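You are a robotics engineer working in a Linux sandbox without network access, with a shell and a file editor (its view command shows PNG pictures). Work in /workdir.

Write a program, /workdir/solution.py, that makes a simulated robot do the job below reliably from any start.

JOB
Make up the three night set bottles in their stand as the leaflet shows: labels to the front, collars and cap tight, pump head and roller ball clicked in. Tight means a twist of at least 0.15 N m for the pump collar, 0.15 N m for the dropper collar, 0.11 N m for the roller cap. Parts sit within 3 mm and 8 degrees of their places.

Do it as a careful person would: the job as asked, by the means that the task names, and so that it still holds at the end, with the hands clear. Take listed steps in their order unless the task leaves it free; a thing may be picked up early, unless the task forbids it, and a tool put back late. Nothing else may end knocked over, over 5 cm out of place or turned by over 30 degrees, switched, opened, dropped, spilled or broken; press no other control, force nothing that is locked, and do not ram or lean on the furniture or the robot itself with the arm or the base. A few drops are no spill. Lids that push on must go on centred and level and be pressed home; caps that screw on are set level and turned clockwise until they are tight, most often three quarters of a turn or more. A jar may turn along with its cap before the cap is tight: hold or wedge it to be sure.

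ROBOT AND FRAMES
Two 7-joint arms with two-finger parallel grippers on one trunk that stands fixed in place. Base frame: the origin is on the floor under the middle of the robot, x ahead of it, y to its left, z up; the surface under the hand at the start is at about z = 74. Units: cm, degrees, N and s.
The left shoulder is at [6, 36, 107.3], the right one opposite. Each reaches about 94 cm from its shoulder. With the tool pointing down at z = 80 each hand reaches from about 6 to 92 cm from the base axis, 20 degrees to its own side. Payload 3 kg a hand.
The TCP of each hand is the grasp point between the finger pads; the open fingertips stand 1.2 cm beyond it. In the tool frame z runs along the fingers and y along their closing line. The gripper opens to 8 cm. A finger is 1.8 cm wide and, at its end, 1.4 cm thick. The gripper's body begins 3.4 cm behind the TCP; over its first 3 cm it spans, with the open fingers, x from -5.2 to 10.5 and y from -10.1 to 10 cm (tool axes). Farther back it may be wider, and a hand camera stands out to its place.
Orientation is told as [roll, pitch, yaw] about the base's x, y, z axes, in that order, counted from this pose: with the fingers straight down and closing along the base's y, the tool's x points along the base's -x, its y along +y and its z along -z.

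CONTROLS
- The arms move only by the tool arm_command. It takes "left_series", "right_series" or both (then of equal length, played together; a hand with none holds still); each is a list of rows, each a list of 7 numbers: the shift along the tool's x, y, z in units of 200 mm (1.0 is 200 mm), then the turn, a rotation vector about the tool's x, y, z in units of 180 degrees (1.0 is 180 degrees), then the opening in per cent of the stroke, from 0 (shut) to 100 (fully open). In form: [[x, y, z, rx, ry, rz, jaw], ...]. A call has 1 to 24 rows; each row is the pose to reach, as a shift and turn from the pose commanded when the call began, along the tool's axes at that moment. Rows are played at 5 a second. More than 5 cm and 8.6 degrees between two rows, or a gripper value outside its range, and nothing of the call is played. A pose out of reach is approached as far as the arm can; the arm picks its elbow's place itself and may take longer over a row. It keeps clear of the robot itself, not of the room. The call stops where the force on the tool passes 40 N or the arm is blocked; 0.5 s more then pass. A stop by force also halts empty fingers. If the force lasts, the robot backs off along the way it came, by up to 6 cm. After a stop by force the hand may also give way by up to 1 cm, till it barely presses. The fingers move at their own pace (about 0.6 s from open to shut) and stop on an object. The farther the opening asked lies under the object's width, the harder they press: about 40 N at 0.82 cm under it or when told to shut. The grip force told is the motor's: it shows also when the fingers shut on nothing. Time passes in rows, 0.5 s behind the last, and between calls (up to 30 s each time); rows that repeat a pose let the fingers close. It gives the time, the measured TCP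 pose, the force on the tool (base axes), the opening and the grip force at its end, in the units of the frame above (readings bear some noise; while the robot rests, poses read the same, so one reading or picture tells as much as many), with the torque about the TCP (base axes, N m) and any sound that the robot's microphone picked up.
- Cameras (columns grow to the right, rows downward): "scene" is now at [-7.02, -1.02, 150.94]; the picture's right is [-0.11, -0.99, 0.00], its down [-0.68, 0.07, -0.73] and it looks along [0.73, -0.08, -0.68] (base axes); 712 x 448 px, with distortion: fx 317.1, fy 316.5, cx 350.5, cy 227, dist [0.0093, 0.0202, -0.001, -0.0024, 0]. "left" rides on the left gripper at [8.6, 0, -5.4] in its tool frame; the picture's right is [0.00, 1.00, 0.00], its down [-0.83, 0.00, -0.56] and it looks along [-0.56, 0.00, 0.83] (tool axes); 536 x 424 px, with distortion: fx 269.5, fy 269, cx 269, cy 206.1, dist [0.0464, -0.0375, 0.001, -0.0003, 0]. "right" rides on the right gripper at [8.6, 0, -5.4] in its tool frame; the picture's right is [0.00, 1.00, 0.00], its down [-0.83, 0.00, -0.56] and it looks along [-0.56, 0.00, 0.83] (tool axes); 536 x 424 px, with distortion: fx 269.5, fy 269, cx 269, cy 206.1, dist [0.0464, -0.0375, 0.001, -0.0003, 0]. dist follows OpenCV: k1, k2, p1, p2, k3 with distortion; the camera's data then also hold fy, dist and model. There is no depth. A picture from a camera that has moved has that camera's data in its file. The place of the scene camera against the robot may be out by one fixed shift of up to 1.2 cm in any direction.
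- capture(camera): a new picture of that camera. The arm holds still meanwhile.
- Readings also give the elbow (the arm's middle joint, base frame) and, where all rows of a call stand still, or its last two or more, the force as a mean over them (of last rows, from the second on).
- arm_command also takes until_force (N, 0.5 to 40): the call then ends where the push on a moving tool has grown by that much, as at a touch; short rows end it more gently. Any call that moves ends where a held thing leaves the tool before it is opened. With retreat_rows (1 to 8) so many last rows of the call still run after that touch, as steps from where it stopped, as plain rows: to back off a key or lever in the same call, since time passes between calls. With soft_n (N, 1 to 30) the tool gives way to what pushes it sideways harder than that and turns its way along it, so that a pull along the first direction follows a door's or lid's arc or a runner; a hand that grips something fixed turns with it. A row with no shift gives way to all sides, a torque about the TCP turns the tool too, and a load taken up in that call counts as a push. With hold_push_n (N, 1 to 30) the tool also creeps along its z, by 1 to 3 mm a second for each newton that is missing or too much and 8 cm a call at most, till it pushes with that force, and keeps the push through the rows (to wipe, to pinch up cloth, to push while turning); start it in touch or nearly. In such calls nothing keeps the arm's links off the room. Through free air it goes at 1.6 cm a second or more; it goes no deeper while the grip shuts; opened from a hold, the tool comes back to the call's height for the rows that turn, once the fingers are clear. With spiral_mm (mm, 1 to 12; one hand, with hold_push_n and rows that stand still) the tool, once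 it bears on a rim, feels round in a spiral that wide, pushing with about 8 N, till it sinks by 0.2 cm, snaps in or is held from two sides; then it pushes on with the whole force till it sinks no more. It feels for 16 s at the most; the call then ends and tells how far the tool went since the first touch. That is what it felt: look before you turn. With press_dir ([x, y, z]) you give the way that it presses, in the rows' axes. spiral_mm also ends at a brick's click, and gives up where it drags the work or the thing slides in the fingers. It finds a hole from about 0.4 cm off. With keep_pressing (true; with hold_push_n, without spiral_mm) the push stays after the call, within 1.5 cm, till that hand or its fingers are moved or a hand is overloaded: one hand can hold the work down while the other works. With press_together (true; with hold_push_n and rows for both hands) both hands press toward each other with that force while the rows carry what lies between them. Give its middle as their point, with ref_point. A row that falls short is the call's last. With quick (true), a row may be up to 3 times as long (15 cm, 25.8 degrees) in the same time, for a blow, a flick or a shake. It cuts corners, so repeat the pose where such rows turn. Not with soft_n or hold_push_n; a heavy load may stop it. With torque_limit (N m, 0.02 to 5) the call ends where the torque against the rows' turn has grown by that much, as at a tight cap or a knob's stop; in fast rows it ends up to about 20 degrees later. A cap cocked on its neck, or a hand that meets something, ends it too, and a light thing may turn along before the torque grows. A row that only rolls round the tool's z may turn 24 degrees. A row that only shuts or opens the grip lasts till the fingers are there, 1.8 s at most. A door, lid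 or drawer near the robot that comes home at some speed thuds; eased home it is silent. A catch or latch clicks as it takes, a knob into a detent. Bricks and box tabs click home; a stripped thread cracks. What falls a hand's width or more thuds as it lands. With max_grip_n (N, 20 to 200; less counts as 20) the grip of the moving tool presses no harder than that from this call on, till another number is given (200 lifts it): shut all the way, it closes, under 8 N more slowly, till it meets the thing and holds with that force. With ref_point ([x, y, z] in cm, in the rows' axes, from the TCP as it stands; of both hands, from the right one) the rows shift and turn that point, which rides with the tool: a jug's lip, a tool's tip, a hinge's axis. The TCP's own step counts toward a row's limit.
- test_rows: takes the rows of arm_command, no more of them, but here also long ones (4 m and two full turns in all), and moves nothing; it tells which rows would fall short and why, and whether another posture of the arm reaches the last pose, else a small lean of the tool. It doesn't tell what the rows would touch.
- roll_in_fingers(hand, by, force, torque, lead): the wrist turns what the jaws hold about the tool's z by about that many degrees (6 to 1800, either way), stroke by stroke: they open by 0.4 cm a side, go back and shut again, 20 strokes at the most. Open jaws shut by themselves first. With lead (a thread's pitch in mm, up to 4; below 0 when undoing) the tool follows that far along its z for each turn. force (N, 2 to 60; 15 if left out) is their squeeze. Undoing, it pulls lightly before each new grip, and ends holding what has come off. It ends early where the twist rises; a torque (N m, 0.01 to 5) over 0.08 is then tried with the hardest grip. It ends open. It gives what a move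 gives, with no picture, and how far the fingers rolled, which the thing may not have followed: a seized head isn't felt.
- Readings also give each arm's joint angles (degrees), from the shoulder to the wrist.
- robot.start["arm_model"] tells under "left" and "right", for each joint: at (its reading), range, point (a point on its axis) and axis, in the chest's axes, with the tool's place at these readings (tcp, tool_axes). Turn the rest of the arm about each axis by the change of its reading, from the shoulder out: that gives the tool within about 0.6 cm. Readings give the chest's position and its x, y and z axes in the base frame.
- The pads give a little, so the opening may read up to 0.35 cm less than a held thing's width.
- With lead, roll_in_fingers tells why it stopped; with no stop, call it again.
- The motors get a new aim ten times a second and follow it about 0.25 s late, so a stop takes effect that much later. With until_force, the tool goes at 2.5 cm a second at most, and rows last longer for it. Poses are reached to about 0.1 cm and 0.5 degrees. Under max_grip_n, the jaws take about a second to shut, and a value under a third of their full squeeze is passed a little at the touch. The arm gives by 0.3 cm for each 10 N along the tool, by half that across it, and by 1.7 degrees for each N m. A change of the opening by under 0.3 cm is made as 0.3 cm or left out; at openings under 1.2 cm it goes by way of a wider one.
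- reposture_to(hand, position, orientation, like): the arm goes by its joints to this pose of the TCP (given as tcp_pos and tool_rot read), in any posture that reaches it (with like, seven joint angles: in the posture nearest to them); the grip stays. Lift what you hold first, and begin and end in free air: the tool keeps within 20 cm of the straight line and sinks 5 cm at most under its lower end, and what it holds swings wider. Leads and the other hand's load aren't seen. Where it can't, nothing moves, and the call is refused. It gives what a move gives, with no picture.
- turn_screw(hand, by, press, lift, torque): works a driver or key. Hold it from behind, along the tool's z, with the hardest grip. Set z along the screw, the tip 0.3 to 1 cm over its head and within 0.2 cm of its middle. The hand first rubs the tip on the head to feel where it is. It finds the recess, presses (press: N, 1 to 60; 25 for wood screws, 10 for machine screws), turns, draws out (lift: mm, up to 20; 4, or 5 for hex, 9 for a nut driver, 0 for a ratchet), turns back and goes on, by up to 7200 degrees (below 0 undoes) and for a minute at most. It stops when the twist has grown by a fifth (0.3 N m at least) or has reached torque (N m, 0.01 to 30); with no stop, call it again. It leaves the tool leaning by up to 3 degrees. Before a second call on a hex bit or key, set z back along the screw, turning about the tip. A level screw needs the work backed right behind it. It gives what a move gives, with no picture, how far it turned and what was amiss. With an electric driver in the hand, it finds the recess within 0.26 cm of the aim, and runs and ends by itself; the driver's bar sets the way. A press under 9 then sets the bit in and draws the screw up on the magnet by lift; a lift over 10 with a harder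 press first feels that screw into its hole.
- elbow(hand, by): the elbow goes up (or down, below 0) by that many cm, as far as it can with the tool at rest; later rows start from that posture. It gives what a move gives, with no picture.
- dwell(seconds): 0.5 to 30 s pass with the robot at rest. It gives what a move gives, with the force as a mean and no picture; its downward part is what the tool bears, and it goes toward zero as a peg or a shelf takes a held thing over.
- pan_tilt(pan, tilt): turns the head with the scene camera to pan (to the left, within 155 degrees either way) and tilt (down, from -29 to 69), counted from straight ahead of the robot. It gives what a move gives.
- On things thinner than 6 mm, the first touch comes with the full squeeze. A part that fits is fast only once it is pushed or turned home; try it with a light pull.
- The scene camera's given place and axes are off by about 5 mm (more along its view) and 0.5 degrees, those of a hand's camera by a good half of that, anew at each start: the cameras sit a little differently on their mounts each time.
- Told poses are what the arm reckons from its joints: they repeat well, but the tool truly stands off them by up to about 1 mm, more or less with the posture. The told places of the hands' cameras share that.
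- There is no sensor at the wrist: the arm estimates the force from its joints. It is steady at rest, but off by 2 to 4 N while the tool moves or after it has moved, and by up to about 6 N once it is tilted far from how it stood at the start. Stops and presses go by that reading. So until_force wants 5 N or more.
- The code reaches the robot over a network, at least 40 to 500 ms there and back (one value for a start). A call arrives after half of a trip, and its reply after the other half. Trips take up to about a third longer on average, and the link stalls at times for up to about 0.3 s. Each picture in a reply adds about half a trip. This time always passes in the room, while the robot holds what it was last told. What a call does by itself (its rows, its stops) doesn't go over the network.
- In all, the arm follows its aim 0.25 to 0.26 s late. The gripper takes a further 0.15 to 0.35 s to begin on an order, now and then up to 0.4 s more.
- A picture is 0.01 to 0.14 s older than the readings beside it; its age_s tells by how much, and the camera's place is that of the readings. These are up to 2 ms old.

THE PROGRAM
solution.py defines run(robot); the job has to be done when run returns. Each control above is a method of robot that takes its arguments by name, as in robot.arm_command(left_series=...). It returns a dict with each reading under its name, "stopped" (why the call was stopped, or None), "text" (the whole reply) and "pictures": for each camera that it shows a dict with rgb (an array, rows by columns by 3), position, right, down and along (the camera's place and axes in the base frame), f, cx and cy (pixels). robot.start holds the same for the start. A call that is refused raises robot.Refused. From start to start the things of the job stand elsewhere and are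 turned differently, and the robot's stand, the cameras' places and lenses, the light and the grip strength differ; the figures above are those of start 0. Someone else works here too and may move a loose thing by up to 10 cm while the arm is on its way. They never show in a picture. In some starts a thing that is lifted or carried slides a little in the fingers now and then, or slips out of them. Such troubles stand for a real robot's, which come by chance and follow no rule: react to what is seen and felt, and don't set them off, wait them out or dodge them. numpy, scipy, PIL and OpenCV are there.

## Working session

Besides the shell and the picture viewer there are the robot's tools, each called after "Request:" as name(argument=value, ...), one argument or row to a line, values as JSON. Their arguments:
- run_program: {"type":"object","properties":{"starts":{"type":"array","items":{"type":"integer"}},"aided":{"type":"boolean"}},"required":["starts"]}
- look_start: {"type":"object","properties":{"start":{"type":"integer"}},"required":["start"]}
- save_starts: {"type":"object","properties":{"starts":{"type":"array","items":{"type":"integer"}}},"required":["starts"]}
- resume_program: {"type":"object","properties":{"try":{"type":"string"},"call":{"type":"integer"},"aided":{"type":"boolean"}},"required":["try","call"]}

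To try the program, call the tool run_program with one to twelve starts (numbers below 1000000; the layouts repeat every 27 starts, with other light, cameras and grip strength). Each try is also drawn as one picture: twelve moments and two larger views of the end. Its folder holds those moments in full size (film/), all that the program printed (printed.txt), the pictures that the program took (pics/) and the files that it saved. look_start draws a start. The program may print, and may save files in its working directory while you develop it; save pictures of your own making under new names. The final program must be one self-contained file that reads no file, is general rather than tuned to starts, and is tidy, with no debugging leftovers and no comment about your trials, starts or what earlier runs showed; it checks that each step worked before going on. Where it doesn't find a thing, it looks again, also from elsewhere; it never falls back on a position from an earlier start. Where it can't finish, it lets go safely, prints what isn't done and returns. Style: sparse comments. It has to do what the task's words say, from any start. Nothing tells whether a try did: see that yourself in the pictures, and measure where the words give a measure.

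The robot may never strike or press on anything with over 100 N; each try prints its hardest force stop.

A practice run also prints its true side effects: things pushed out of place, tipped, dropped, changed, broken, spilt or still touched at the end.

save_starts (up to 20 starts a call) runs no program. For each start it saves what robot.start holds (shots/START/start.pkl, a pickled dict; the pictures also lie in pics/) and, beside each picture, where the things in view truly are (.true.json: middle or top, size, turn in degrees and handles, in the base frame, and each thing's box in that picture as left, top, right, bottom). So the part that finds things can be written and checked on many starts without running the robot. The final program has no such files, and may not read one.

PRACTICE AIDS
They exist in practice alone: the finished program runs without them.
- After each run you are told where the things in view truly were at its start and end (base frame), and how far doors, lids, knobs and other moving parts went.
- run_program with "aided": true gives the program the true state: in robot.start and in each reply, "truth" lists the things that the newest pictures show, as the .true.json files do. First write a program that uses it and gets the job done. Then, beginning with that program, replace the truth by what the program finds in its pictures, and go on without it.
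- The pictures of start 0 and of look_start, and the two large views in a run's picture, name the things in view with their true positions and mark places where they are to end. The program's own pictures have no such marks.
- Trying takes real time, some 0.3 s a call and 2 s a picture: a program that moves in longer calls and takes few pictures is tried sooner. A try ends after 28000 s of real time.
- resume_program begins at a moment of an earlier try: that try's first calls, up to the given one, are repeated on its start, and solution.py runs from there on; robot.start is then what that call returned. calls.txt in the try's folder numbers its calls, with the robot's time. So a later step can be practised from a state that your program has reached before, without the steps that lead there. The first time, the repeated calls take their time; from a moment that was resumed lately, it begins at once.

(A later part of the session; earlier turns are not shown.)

```bash
cd /workdir; cat dev/bench.py
```

```text
FOUND = 0.27
TRAYS = ("left tray", "right tray")
SEARCH_ORDER = (*BOTTLES, *CAPS, *HOLDERS, "pump head")


def bottle_of(name):
    return name if name in BOTTLES else bottle_of(PARTS[name].base)


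def length_below(name):
    return PARTS[name].entry if name in HOLDERS else 0.0


def grips_on(name):
    """The ways to hold a thing from above: from each side that suits the fingers, upright or leaning."""
    sides = (90, 180, 270, 0) if name in BOTTLES else (90,) if name in ROUND else (90, 270)
    for pitch in (0, -12, 12, -24, 24):
        for side in sides:
            for at in STAND_WALLS if name == "stand" else (0,):
                point = np.array([at, 0, PARTS[name].grip + 0.016 * abs(pitch)])
                yield Hold(name, Body(SHAPES[name], np.zeros(3), np.eye(3)), point, tool_axes(side, pitch))


class Bench:
    """Knows what stands where on the table, and takes the hands round it."""

    def __init__(self, robot):
        readings = dict(robot.start)
        self.arms = [Arm(robot, readings, side) for side in ("left", "right")]
        self.things, self.scores, self.last_seen, self.mounted = {}, {}, {}, []

    @property
    def stand(self):
        return self.things["stand"]

    @property
    def assembly(self):
        return [self.things[name] for name in ("stand", *self.mounted)]

    def tray_under(self, pos):
        for name in TRAYS:
            if (np.abs((pos - self.things[name].pos) @ self.things[name].axes)[:2] < TRAY_HALF).all():
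                return name
        return None

    def place_of(self, name):
        part = PARTS[name]
        at = BOTTLES[name][0] if name in BOTTLES else 0
        return Body(SHAPES[name], self.things[part.base].world((at, 0, part.seat)), self.stand.axes)

    def follow(self, name, body):
        """Notes a new pose of the stand or a tray; what it carries goes along."""
        old = self.things[name]
        riders = self.mounted if name == "stand" else [other for other, thing in self.things.items()
                                                       if other.endswith("holder") and self.tray_under(thing.pos) == name]
        motion = body.axes @ old.axes.T
        for thing in map(self.things.get, riders):
            thing.pos, thing.axes = body.pos + motion @ (thing.pos - old.pos), motion @ thing.axes
        self.things[name] = body

    def obstacles(self, arm, but=None, at=None):
        """All things but the one named, the one held and those that stand in line with the point at."""
        skipped = (but, arm.hold and arm.hold.name)
        return Obstacles([body for name, body in self.things.items() if name not in skipped
                          and (at is None or name in ("stand", *TRAYS) or apart(body.pos, at) > 1.5)], arm.level + TRAY_FLOOR)

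    def travel(self, arm, pos, axes):
        """Up, across as low as is clear of things, and down."""
        obstacles, start, start_axes = self.obstacles(arm), arm.pos, arm.axes
        swing = arm.wrist_yaw(pos, axes) - arm.yaw
        lean = rotvec(about_z(-swing) @ axes @ start_axes.T)
        steps = np.linspace(0, 1, 2 + int(apart(pos, start) + abs(swing) / 5))
        for height in np.arange(min(start[2], pos[2]), 108):
            first, last = (np.r_[p[:2], max(p[2], height)] for p in (start, pos))
            if all(obstacles.room(first + (last - first) * t, about_z(swing * t) @ turn(lean * t) @ start_axes,
                                  max(arm.gap, arm.opening), arm.hold) > (2.0 if arm.hold else 1.2) for t in steps):
                break
        if height > start[2]:
            arm.move(arm.drawn_in(first, start_axes), step=3)
        if height > pos[2]:
            arm.move(arm.drawn_in(last, axes), axes)
        arm.move(pos, axes, 3)

    def park(self, arm):
        home = np.array([46, 46 * arm.sign, 102])
        if np.linalg.norm(arm.pos - home) > 2:
            self.travel(arm, home, tool_axes())

    def give_way_to(self, arm):
        self.park(self.arms[arm.side == "left"])

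    def see(self, arm, point, distance, yaw, pitch=0.0):
        obstacles = self.obstacles(arm)
        for farther in range(0, 20, 2):
            pos, axes = arm.pose_to_see(point, distance + farther, yaw, pitch)
            if obstacles.room(pos, axes, max(arm.gap, arm.opening), arm.hold) > 2:
                break
        self.travel(arm, pos, axes)
        return arm.look()

    def best_turn(self, arm, hold, body, rise):
        """How much room and reach the hand has with the body held so, and the body at the turn where that is most."""
        obstacles = self.obstacles(arm, hold.name, body.pos)

        def ease(turned):
            pos, axes = hold.tool_pose(turned)
            reach = min(arm.reach(pos, axes), arm.reach(pos + rise * UP, axes))
            room = obstacles.room(pos, axes, PARTS[hold.name].width + 1.4)
            return (min(2.5 * room, reach / 2, arm.wrist_room(pos, axes) / 20, 1.0)
                    - max(1.5 - room, 0) / 8 - abs(arm.wrist_yaw(pos, axes)) / 1000)

        turns = [body.moved(spin=spin) for spin in (range(0, 360, 15) if hold.name in ROUND else [0])]
        return max(((ease(turned), turned) for turned in turns), key=lambda option: option[0])

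    def plan_grip(self, arm, name, goal):
        """The grip that suits both the thing's place and its goal: its ease, and the tool's pose."""
        options = []
        for hold in grips_on(name):
            ease, body = self.best_turn(arm, hold, self.things[name], 1 + length_below(name))
            ease = min(ease, self.best_turn(arm, hold, goal, PARTS[name].entry + 3)[0])
            pos, axes = hold.tool_pose(body)
            options.append((ease - 2 * abs(axes[2, 0]), pos, axes))
        return max(options, key=lambda option: option[0])

    def survey(self):
        for arm in self.arms:
            self.park(arm)
        self.find_in_scene()
        for arm, tray in zip(self.arms[::-1], TRAYS[::-1]):
            self.give_way_to(arm)
            centre = self.things[tray].pos
            views = self.views_round(arm, centre)
            calibrate_on_pads(arm, views[0])
            self.calibrate(arm)
            for view in views:
                view.mount(arm.mount)
            self.find_things(arm, centre, views)

    def find_in_scene(self):
        arm, middle, yaws = self.arms[0], np.array([70, 0, TABLE]), range(0, 180, 10)
        for pan in (None, 0, 20, -20):
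            if pan is not None:
                arm.call("pan_tilt", pan=pan, tilt=47)
            view = View(arm.call("capture", camera="scene")["pictures"]["scene"], np.zeros(6))
            trays = likely_places(SHAPES["tray"], [view], middle, 55, 1.5, yaws, 2)
            bodies = sorted(trays, key=lambda tray: -tray.pos[1]) + likely_places(SHAPES["stand"], [view], middle, 45, 1.0, yaws, 1)
            if len(bodies) == 3 and all(view.paint_score(body, np.zeros((1, 3))) > 0.35 for body in bodies):
                self.things.update(zip((*TRAYS, "stand"), bodies))
                return
        raise Trouble("the stand and the trays aren't in sight")

    def find_stand(self, arm):
        for distance, aside in ((26, 0), (36, 0), (36, 12), (36, -12)):
            view = self.see(arm, self.stand.pos + (0, aside, STAND_TOP), distance, 0)
            body, score = locate("stand", [view], self.stand.pos, 18, lambda _: arm.level)
            if score > FOUND:
                self.follow("stand", body)
                return view
        raise Trouble("the stand isn't in sight")

    def calibrate(self, arm):
        first = arm.mount
        for _ in range(3):
            views, top = [self.find_stand(arm)], self.stand.world((0, 0, STAND_TOP))
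            views += [self.see(arm, top, 20, yaw * arm.sign, pitch) for yaw, pitch in ((-75, 0), (40, -15))]
            if calibrate_on_stand(arm, views, self.stand) > 0.55:
                arm.level = self.stand.pos[2]
                return
            arm.mount = first
        raise Trouble(f"the {arm.side} camera can't be calibrated")

    def views_round(self, arm, centre):
        return [self.see(arm, centre + (0, aside * arm.sign, 1), distance, yaw * arm.sign)
                for aside, distance, yaw in ((-5, 34, 0), (0, 28, 50), (0, 28, -50))]

    def find_things(self, arm, centre, views):
        """Finds anew the trays and the loose parts that these views show."""
        for name in TRAYS:
            old = self.things[name]
            if apart(old.pos, centre) < 17:
                body, score = locate("tray", views, old.pos, 13, lambda _: arm.level)
                if score > FOUND:
                    self.follow(name, body.moved(spin=180 * (abs(wrap(body.yaw - old.yaw)) > 90)))
        loose = [name for name in SEARCH_ORDER if name not in self.mounted]
        for name in loose:
            if name in self.things and apart(self.things[name].pos, centre) < 14:
                self.lose(name)
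        for name in loose:
            taken = [body.pos for other, body in self.things.items() if other in SEARCH_ORDER and other != name]
            body, score = locate(name, views, centre, 20, lambda pos: arm.level + TRAY_FLOOR * bool(self.tray_under(pos)), taken)
            if score > (self.scores[name] if name in self.things else FOUND):
                self.things[name], self.scores[name] = body, score
                self.things.update({name + " holder": holder for holder in holder_of(name, body)})

    def lose(self, name):
        self.last_seen[name] = self.things.pop(name).pos
        if name in self.mounted:
            self.mounted.remove(name)

    def search(self, name):
        """Looks for a part where it was last, then all over the working place."""
        spots = [self.things[other].pos + (ahead, 0, 0) for ahead in (0, -12) for other in (*TRAYS, "stand")]
        if name in self.last_seen:
            spots.sort(key=lambda spot: apart(spot, self.last_seen[name]))
            spots.insert(0, np.r_[self.last_seen[name][:2], TABLE])
        for spot in spots:
            arm = max(self.arms, key=lambda arm: arm.reach(spot))
            self.give_way_to(arm)
            self.find_things(arm, spot, self.views_round(arm, spot))
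            if name in self.things:
                return
        raise Trouble(f"the {name} can't be found")

    def still_there(self, name, views):
        """Whether the views show the thing about where it was; its pose is left as it is."""
        body = self.things[name]
        others = self.assembly if name == "stand" else holder_of(name, body)
        return fit(body.moved(), views, 0.1, 0, 1, [other for other in others if other is not body]) > 0.35

    def measure(self, arm, name):
        """Measures a loose thing from close by; one that isn't there is marked as lost."""
        body = self.things[name]
        point = body.world((0, 0, PARTS[name].grip))
        views = [self.see(arm, point, 16, yaw * arm.sign) for yaw in (-45, 15)]
        refine(name, body, views)
        if likeness(body, views, holder_of(name, body)) < FOUND:
            self.lose(name)
            raise Trouble(f"the {name} is no longer where it was")

    def track_stand(self, views, pivot=(0, 0, 0), span=3):
        stand, riders = self.stand.moved(), self.assembly[1:]
        snap(stand, views, (0.4, 0.4, 0), 0.1, spins(span, 1.5), riders, pivot=pivot)
        if fit(stand, views, (0.3, 0.3, 0.05), 0, 2, riders) < 0.4:
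            return False
        self.follow("stand", stand)
        return True

    def inspect(self, arm, name):
        """Measures the stand at a part's place, and the bottle there with what is on it."""
        bottle = bottle_of(name)
        at, *_, height, _ = BOTTLES[bottle]
        for _ in range(3):
            point = self.stand.world((at, 0, height if bottle in self.mounted else STAND_TOP))
            views = [self.see(arm, point, 16, self.stand.yaw + 90 + 4 * at + aside * arm.sign) for aside in (-32, 32)]
            if self.track_stand(views):
                if bottle in self.mounted:
                    body = self.things[bottle] = self.place_of(bottle)
                    fit(body, views, 0.06, 0, 1, self.assembly, reaches=(4, 3, 2, 2, 1.5))
                    body.pos[2] = arm.level + POCKET_FLOOR
                if PARTS[name].base == "pump stem" and name not in self.mounted:
                    fit(self.things["pump stem"], views, 0.08, 1, 0, self.assembly, reaches=(4, 3, 2, 2, 1.5))
                return views
            self.find_stand(arm)
        raise Trouble("the stand can't be measured")

    def place_for_stand(self, view):
        """The nearest pose on bare table where the stand faces the robot and both arms reach its pockets."""
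        trays = [self.things[name] for name in TRAYS]
        outline = np.vstack([tray.world(tray.shape.points) for tray in trays])
        yaw = self.stand.yaw if abs(wrap(self.stand.yaw + 90)) < 30 else -90
        footprint, wood = grid((STAND_HALF[0] + 2, STAND_HALF[1] + 2.3, 0), 1), cv2.blur(view.paint("wood"), (7, 7))

        def free(body):
            if box_distance((outline - body.pos) @ body.axes, body.shape.bounds[None]).min() < 1.2:
                return False
            points = body.world(footprint)
            pixels = view.project(points)
            covered = np.any([thing.hides(points, view.eye, 0.8) for thing in (self.stand, *trays, *view.blockers)], 0)
            return np.mean(covered | view.inside(pixels) & (view.sample(wood, pixels[:, None])[:, 0] > 0.3)) > 0.97

        bodies = [Body(self.stand.shape, self.stand.pos + shift, about_z(yaw)) for shift in grid(((-18, 2), 12, 0), 1)]
        bodies.sort(key=lambda body: apart(body.pos, self.stand.pos) / 10 - min(self.reach_round(body), 4))
        return next(filter(free, bodies), None)

    def free_spot(self, arm, name):
        """An upright pose on a tray, in easy reach and away from the other things."""
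        others = [body.pos for other, body in self.things.items() if other not in (name, *TRAYS)]
        spots = np.vstack([self.things[tray].world(grid((10, 4.5, 0), 1.5)) for tray in TRAYS])
        spot = max(spots, key=lambda pos: min(*(apart(pos, other) for other in others), arm.reach(pos + 6 * UP) + 2, 9)
                   - apart(pos, self.things[name].pos) / 20)
        return Body(SHAPES[name], np.r_[spot[:2], arm.level + TRAY_FLOOR], self.stand.axes)

    def reach_round(self, stand):
        left, right = self.arms
        return min(arm.reach(stand.world((BOTTLES[name][0], 0, 10))) for arm, name in
                   ((left, "lotion bottle"), (left, "eye gel bottle"), (right, "serum bottle")))
```

```bash
cd /workdir; cat dev/shapes.py dev/arm.py
```

```text
STAND_TOP, STAND_HALF, POCKET_FLOOR, TRAY_HALF, TRAY_FLOOR = 2.8, (10.0, 3.8), 0.8, (13.5, 8.0), 0.4
# pocket's place along the stand, half width, shoulder, neck radius, bore radius, height, label (half width, foot, top)
BOTTLES = {"lotion bottle": (-6.4, 1.9, 8.6, 1.2, 0.72, 10.0, (1.52, 2.37, 7.21)),
           "serum bottle": (0.0, 1.6, 6.6, 0.89, 0.57, 8.0, (1.22, 2.39, 6.03)),
           "eye gel bottle": (6.0, 1.3, 5.8, 0.79, 0.52, 7.2, (0.92, 2.37, 5.23))}
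# outer radius, height, radius of the hole
CAPS = {"pump collar": (1.6, 1.75, 0.62), "dropper collar": (1.3, 1.8, 0.62), "roller cap": (1.2, 3.15, 0)}
# parts that stand in a holder: its height over the table and its radius
HOLDERS = {"pump stem": (8.4, 0.95), "pipette": (6.6, 0.8), "roller ball": (1.4, 0.95)}
ROUND = (*CAPS, *HOLDERS)
# In the leaflet's order: what each part goes on and how high it sits there, how far over that seat it meets it and
# a light touch may leave it, and the height, width and force of the grip on it.
Part = namedtuple("Part", "base seat entry rest grip width force")
PARTS = {"stand": Part(None, 0.0, 0.3, 0.0, 2.4, 2.9, 40),
         "lotion bottle": Part("stand", POCKET_FLOOR, 2.0, 0.5, 7.2, 3.8, 30),
         "serum bottle": Part("stand", POCKET_FLOOR, 2.0, 0.5, 5.9, 3.2, 30),
         "eye gel bottle": Part("stand", POCKET_FLOOR, 2.0, 0.5, 5.0, 2.6, 30),
         "pump stem": Part("lotion bottle", 10.0, 7.8, 1.2, 1.5, 1.2, 30),
         "pump collar": Part("pump stem", -1.25, 1.2, 0.3, 1.4, 3.2, 20),
         "pump head": Part("pump stem", 1.5, 1.1, 0.45, 1.4, 1.8, 40),
         "pipette": Part("serum bottle", 8.0, 6.0, 0.3, 1.6, 1.2, 30),
         "dropper collar": Part("serum bottle", 6.75, 2.95, 0.75, 1.6, 2.6, 20),
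         "roller ball": Part("eye gel bottle", 7.2, 0.8, 0.25, 1.5, 1.5, 40),
         "roller cap": Part("eye gel bottle", 6.0, 1.2, 0.7, 2.0, 2.4, 20)}
STAND_WALLS = (-3.05, 3.15)
# The hand in its tool frame: a finger, counted from its pad's face, and the body with its bracket and camera.
FINGER_BOXES = np.array([((-0.9, -0.03, -0.65), (0.9, 1.4, 0.9)), ((-0.9, 0.9, -1.6), (0.9, 2.1, -0.65)),
                         ((-1.0, 1.3, -2.4), (1.0, 2.8, -1.5)), ((-1.1, 1.4, -5), (1.1, 3.3, -2.3))])
PALM_BOXES = np.array([((-1.7, 0, -5), (1.7, 10.1, -3.4)), ((-2.4, 0, -15), (2.4, 10.1, -5)),
                       ((-5.2, 0, -15), (0, 1.6, -4.3)), ((0, 0, -15), (10.5, 2.5, -4.5))])


def make_stand():
    s = Shape()
    hx, hy = STAND_HALF
    s.loop(rectangle(-hx + 0.02, hx - 0.02, -hy, hy, STAND_TOP), step=0.4)
    s.loop(front_rectangle(4.52, -hy, 0.89, 2.31), step=0.4)
    s.boxes.append((np.array([-hx, -hy, 0]), np.array([hx, hy, STAND_TOP])))
    for at, half, *_ in BOTTLES.values():
        pocket = half + 0.045
        s.loop(rectangle(at - pocket, at + pocket, -pocket, pocket, STAND_TOP))
    along = np.linspace(-9.2, 9.2, 7)
    s.spot("white", [(x, y, STAND_TOP) for x in along for y in (-2.9, 2.9)] + [(x, 0, STAND_TOP) for x in (-9.2, -3, 3, 8.7)])
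    s.spot("white", [(x, y, STAND_TOP) for x in along for y in (-6, 6)] + [(x, y, STAND_TOP) for x in (-12, 12) for y in (-2, 0, 2)], -1)
    return s


def make_tray():
    s = Shape()
    hx, hy = TRAY_HALF
    for k in (1, -1):
        s.line((1 - hx, k * (hy - 0.15), 1.2), (hx - 1, k * (hy - 0.15), 1.2), 0.15, 0.6)
        s.line((k * (hx - 0.15), 1 - hy, 1.2), (k * (hx - 0.15), hy - 1, 1.2), 0.15, 0.6)
    for margin, weight in ((-0.9, 1), (0.9, -1)):
        x, y = hx + margin, hy + margin
        s.spot("teal", [(t * x, k * y, 1) for t in np.linspace(-0.85, 0.85, 7) for k in (1, -1)]
               + [(k * x, t * y, 1) for t in np.linspace(-0.75, 0.75, 5) for k in (1, -1)], weight)
    return s


def make_bottle(half, shoulder, neck, bore, height, label, paint):
    s = Shape()
    s.block((-half + 0.015, -half + 0.015, 0), (half - 0.015, half - 0.015, shoulder), 0.25)
    s.rod(neck, shoulder, height - 0.04, rims=(False, True))
    s.ring(bore, height - 0.04)
    s.loop(front_rectangle(label[0], -half - 0.005, *label[1:]))
    s.spot(paint, np.vstack([circle(half - 0.25, shoulder), circle(neck - 0.15, height - 0.1), circle(half - 0.4, 0.5)]))
    s.spot(paint, circle(half * 1.4 + 1.3, shoulder), -0.5)
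    return s


def make_shapes():
    """The things as the leaflet draws them: z up, the front along -y. Inserts count from their seating face."""
    shapes = {"stand": make_stand(), "tray": make_tray()}
    for (name, sizes), paint in zip(BOTTLES.items(), ("pink", "brown", "green")):
        shapes[name] = make_bottle(*sizes[1:], paint)
    for (name, (radius, height, hole)), paint in zip(CAPS.items(), ("gold", "white", "silver")):
        s = shapes[name] = Shape()
        s.rod(radius, 0, height)
        s.spot(paint, circle((radius + hole) / 2, height, 12) if hole else np.vstack([circle(0.3, height, 6), circle(0.95, height)]))
        s.spot(paint, circle(radius + 1.0, height, 12), -0.7)
        if hole:
            s.ring(hole, height)
    s = shapes["pump stem"] = Shape()
    s.rod(1.14, 0, 0.2)
    s.rod(0.6, 0.2, 1.4, rims=(False, True))
    s.rod(0.28, 1.4, 2.6, rims=(False, True))
    s.rod(0.55, -3.0, 0, rims=(False, False))
    s.rod(0.17, -7.8, -3.5, rims=(False, False))
    s.spot("white", np.vstack([circle(0.85, 0.2), np.outer((0.6, 1.0, 1.4, 1.9, 2.3), UP)]))
    s.spot("white", circle(2.4, 0.8), -0.7)
    s = shapes["pipette"] = Shape()
    s.rod(0.83, 0, 0.12, rims=(True, False))
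    s.rod(0.59, 0.12, 2.6, rims=(False, False))
    s.ring(0.001, 2.6, 0.59, n=8)
    s.rod(0.3, -5.2, 0, rims=(False, False))
    s.spot("black", np.vstack([circle(0.3, z, 4) for z in (0.4, 1.2, 2.0, 2.7)]))
    s.spot("black", circle(2.2, 1.6), -0.7)
    s = shapes["roller ball"] = Shape()
    s.rod(0.755, 0, 0.88)
    s.ring(0.45, 0.88)
    s.rod(0.52, -0.8, 0, rims=(True, False))
    s.spot("silver", np.vstack([circle(0.55, 0.8), [(0, 0, 1.1)]]))
    s.spot("silver", circle(1.2, 0.8, 12), -1)
    s = shapes["pump head"] = Shape()
    s.rod(0.9, 0, 1.72)
    s.block((-0.35, -2.39, 1.15), (0.35, -0.8, 1.7), 0.08, 0.15)
    s.spot("crimson", circle(0.6, 1.6), 0.7)
    s.spot("crimson", [(0, y, 1.5) for y in (-1.3, -1.7, -2.1)], 0.3)
    for name, (height, radius) in HOLDERS.items():
        s = shapes[name + " holder"] = Shape()
        s.rod(radius, -height, -0.02)
    s = shapes["pad"] = Shape()
    for x, z, end in ((0.87, 0.85, 1.3), (0.87, -0.65, 0.83), (-0.87, -0.65, 0.83)):
        s.line((x, 0.25, z), (x, end, z), step=0.1)
    s.line((0.87, 0.93, -0.55), (0.87, 0.93, 0.75), step=0.1)
    s.line((0.87, 1.415, -0.45), (0.87, 1.415, 0.75), step=0.1)
    s = shapes["finger"] = Shape()
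    s.boxes = list(FINGER_BOXES)
    return shapes


SHAPES = make_shapes()


def fit(body, views, shift, tilt=0.0, spin=0.0, others=(), frame=np.eye(3), pivot=(0, 0, 0), reaches=(3, 2, 2, 1.5)):
    """Refines a body's pose; shift (cm) and tilt, spin (degrees) are the doubts along and about the frame's axes."""
    point, axes = body.world(pivot), body.axes.copy()

    def place(x):
        body.axes = turn(frame @ x[3:]) @ axes
        body.pos = point + frame @ x[:3] - body.axes @ pivot

    spread = np.maximum(np.r_[np.broadcast_to(shift, 3), np.broadcast_to(tilt, 2), spin], 1e-4)
    return adjust(place, spread, [(view, body) for view in views], others, reaches)[1]


class Trouble(Exception):
    pass


class Slipped(Trouble):
    pass


def tool_axes(yaw=0.0, pitch=0.0):
    return about_z(yaw) @ turn([0, pitch, 0]) @ TOOL_DOWN


def rotvec(matrix):
    return Rotation.from_matrix(matrix).as_rotvec(degrees=True)


class Hold:
    """How a gripped thing sits in the tool's frame."""

    def __init__(self, name, body, pos, axes):
        self.name, self.offset, self.axes = name, (body.pos - pos) @ axes, axes.T @ body.axes
        self.offset[1] *= name == "stand"

    def body(self, pos, axes):
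        return Body(SHAPES[self.name], pos + axes @ self.offset, axes @ self.axes)

    def tool_pose(self, body):
        axes = body.axes @ self.axes.T
        return body.pos - axes @ self.offset, axes


class Arm:
    def __init__(self, robot, readings, side):
        self.robot, self.readings, self.side = robot, readings, side
        self.sign = 1 if side == "left" else -1
        self.opening, self.hold, self.sounds = 8.0, None, ""
        self.mount, self.level = np.zeros(6), TABLE
        self.eye_in_tool = (readings["pictures"][side]["position"] - self.pos) @ self.axes
        model = readings["arm_model"][side]
        shoulder, elbow, wrist = np.array(model["point"])[[1, 3, 5]]
        self.shoulder = shoulder + readings["chest position"]
        self.span = np.linalg.norm(elbow - shoulder) + np.linalg.norm(wrist - elbow)
        hand, along = model["tcp"] - wrist, np.array(model["axis"][6])
        self.hand_length, self.hand_offset = abs(hand @ along), np.linalg.norm(np.cross(hand, along))

    pos = property(lambda self: np.array(self.readings[self.side + "_tcp_pos"], float))
    force = property(lambda self: np.array(self.readings[self.side + "_ft_force"], float))
    twist = property(lambda self: self.readings[self.side + "_ft_torque"][2])
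    gap = property(lambda self: self.readings[self.side + "_finger_gap"])
    yaw = property(lambda self: self.wrist_yaw(self.pos, self.axes))
    load = property(lambda self: self.hold.body(self.pos, self.axes))

    @property
    def axes(self):
        return Rotation.from_euler("xyz", self.readings[self.side + "_tool_rot"], degrees=True).as_matrix() @ TOOL_DOWN

    def middle_yaw(self, pos):
        return math.degrees(math.atan2(pos[1] - self.shoulder[1], pos[0] - self.shoulder[0])) - 45 * self.sign

    def wrist_yaw(self, pos, axes):
        """The tool's yaw, counted the way round that the wrist can get there."""
        middle = self.middle_yaw(pos)
        return middle + wrap(math.degrees(math.atan2(-axes[0, 1], axes[1, 1])) - middle)

    def wrist_room(self, pos, axes):
        return 145 - abs(self.wrist_yaw(pos, axes) - self.middle_yaw(pos))

    def reach(self, pos, axes=TOOL_DOWN):
        """How much farther the arm could stretch at this pose."""
        way = (pos - self.shoulder) @ axes - self.hand_length * UP
        return self.span - math.hypot(way[2], math.hypot(*way[:2]) - self.hand_offset)

    def drawn_in(self, pos, axes):
        return pos + unit((self.shoulder - pos) * (1, 1, 0)) * max(1.5 - self.reach(pos, axes), 0) * 1.1

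    def call(self, control, **arguments):
        try:
            reply = getattr(self.robot, control)(**arguments)
        except self.robot.Refused as refusal:
            raise Trouble(f"a call was refused: {refusal}") from refusal
        self.readings.update(reply)
        self.sounds += str(reply.get("heard") or "")
        if self.hold and self.gap < 0.3:
            name, self.hold = self.hold.name, None
            raise Slipped(f"the {name} slipped out of the fingers")
        return reply

    def play_rows(self, rows, **options):
        jaw = float(np.clip(self.opening / 0.08, 0, 100))
        return self.call("arm_command", **{self.side + "_series": [[*map(float, row), jaw] for row in rows]}, **options)

    def play(self, steps, **options):
        """Plays (shift, turn) steps given in base axes, counted from the pose last commanded."""
        axes = self.axes
        return self.play_rows([np.r_[shift @ axes / 20, spin @ axes / 180] for shift, spin in steps], **options)

    def stay(self, rows=2, **options):
        return self.play_rows(np.zeros((rows, 6)), **options)

    def roll(self, angle, step, **options):
        """Turns about the tool's own axis; clockwise from above where the angle is positive."""
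        n = math.ceil(abs(angle) / step + 0.01)
        return self.play_rows([(0, 0, 0, 0, 0, angle * (i + 1) / n / 180) for i in range(n)], **options)

    def shift(self, shift, step=1.0, **options):
        n = int(np.clip(math.ceil(np.linalg.norm(shift) / step), 1, 24))
        return self.play([(shift * (i + 1) / n, np.zeros(3)) for i in range(n)], **options)

    def move(self, pos, axes=None, step=4.0, **options):
        axes = self.axes if axes is None else axes
        shift, spin = pos - self.pos, rotvec(axes @ self.axes.T)
        swing = self.wrist_yaw(pos, axes) - self.yaw
        n = math.ceil(max(np.linalg.norm(shift) / step, max(np.linalg.norm(spin), abs(swing)) / 7.5) * 1.3 + 0.01)
        if n > 24:
            self.move(self.pos + shift / 2, about_z(swing / 2) @ self.axes, step, **options)
            return self.move(pos, axes, step, **options)
        t = np.arange(1, n + 1) / n
        t = t - 0.3 * np.sin(2 * np.pi * t) / (2 * np.pi)
        reply = self.play([(shift * k, spin * k) for k in t], **options)
        if reply["stopped"]:
            self.stay(3)
            raise Trouble(f"the {self.side} arm was stopped: {reply['stopped']}")

    def settle(self, pos, axes, point=np.zeros(3), within=0.03):
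        """Hops till a point of the tool stands where the pose wants it; the arm ignores smaller steps."""
        goal = pos + axes @ point
        for attempt in range(8):
            miss, spin = goal - self.pos - self.axes @ point, rotvec(axes @ self.axes.T)
            if np.linalg.norm(miss) > 1.5 or np.linalg.norm(spin) > 5:
                raise Trouble(f"the {self.side} arm doesn't get to its place")
            askew = np.linalg.norm(spin) > 0.5 and attempt < 3
            if np.linalg.norm(miss[:2]) < within + 0.004 * attempt and abs(miss[2]) < 0.12 and not askew:
                break
            spin = spin * askew
            shift = miss * (0.7 if np.linalg.norm(miss) < 0.15 else 1) - np.cross(np.radians(spin), self.axes @ point)
            self.play([(shift + 0.25 * UP, spin + UP * askew), (shift, spin)])

    def touch_down(self, z, force=6):
        """Lowers the tool to a little under z, or till it bears on something."""
        if self.pos[2] - z > 2 and self.shift(UP * (z + 1.2 - self.pos[2]), 0.3, until_force=force)["stopped"]:
            self.shift(0.2 * UP)
        for _ in range(4):
            if self.pos[2] < z - 0.25 or self.shift(UP * max(z - 0.5 - self.pos[2], -2.4), 0.1, until_force=force)["stopped"]:
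                break

    def ease(self):
        """Takes back a push that is left on the tool."""
        if self.force[2] > 6:
            self.shift(UP * (self.force[2] - 3) / 18, 0.3)

    def open(self, gap):
        self.opening, self.hold = min(gap, 8.0), None
        self.stay(3)

    def grip(self, force):
        self.opening = 0.0
        self.stay(4, max_grip_n=force)

    def fingers(self, shape):
        return [Body(SHAPES[shape], self.pos + self.axes[:, 1] * k * self.gap / 2, self.axes * (1, k, 1)) for k in (1, -1)]

    def look(self):
        picture = self.call("capture", camera=self.side)["pictures"][self.side]
        blockers = self.fingers("finger") + ([self.load] if self.hold else [])
        view = View(dict(picture, position=self.pos + self.axes @ self.eye_in_tool), self.mount, blockers)
        view.pads = self.fingers("pad")
        return view

    def pose_to_see(self, point, distance, yaw, pitch=0.0):
        axes = tool_axes(yaw, pitch)
        return self.drawn_in(point - axes @ (np.array([-0.45, 0, 0.893]) * distance + self.eye_in_tool), axes), axes


def box_distance(points, boxes):
    return np.linalg.norm(np.maximum(np.maximum(boxes[:, :1] - points, points - boxes[:, 1:]), 0), axis=2).min(0)


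class Obstacles:
    def __init__(self, bodies, floor):
        self.points = np.vstack([body.world(body.shape.surface) for body in bodies] + [np.zeros(3)])
        self.floor = floor

    def room(self, pos, axes, gap, hold=None):
        """The least distance from the hand, and from what it holds, to these things; at most 3 cm."""
        points = self.points[np.linalg.norm(self.points[:, :2] - pos[:2], axis=1) < 16]
        fingers = FINGER_BOXES + (0, gap / 2, 0)
        fingers[0, 1, 2] = 1.2
        boxes, local = np.vstack([fingers, PALM_BOXES]), (points - pos) @ axes
        local[:, 1] = np.abs(local[:, 1])
        distance = box_distance(local, boxes)
        if hold:
            body = hold.body(pos, axes)
            distance = np.minimum(distance, box_distance((points - body.pos) @ body.axes, body.shape.bounds[None]))
        lowest = pos[2] + (boxes * axes[2]).min(1).sum(1).min()
        return min(np.min(distance, initial=3.0), 10 * (lowest - self.floor))
```

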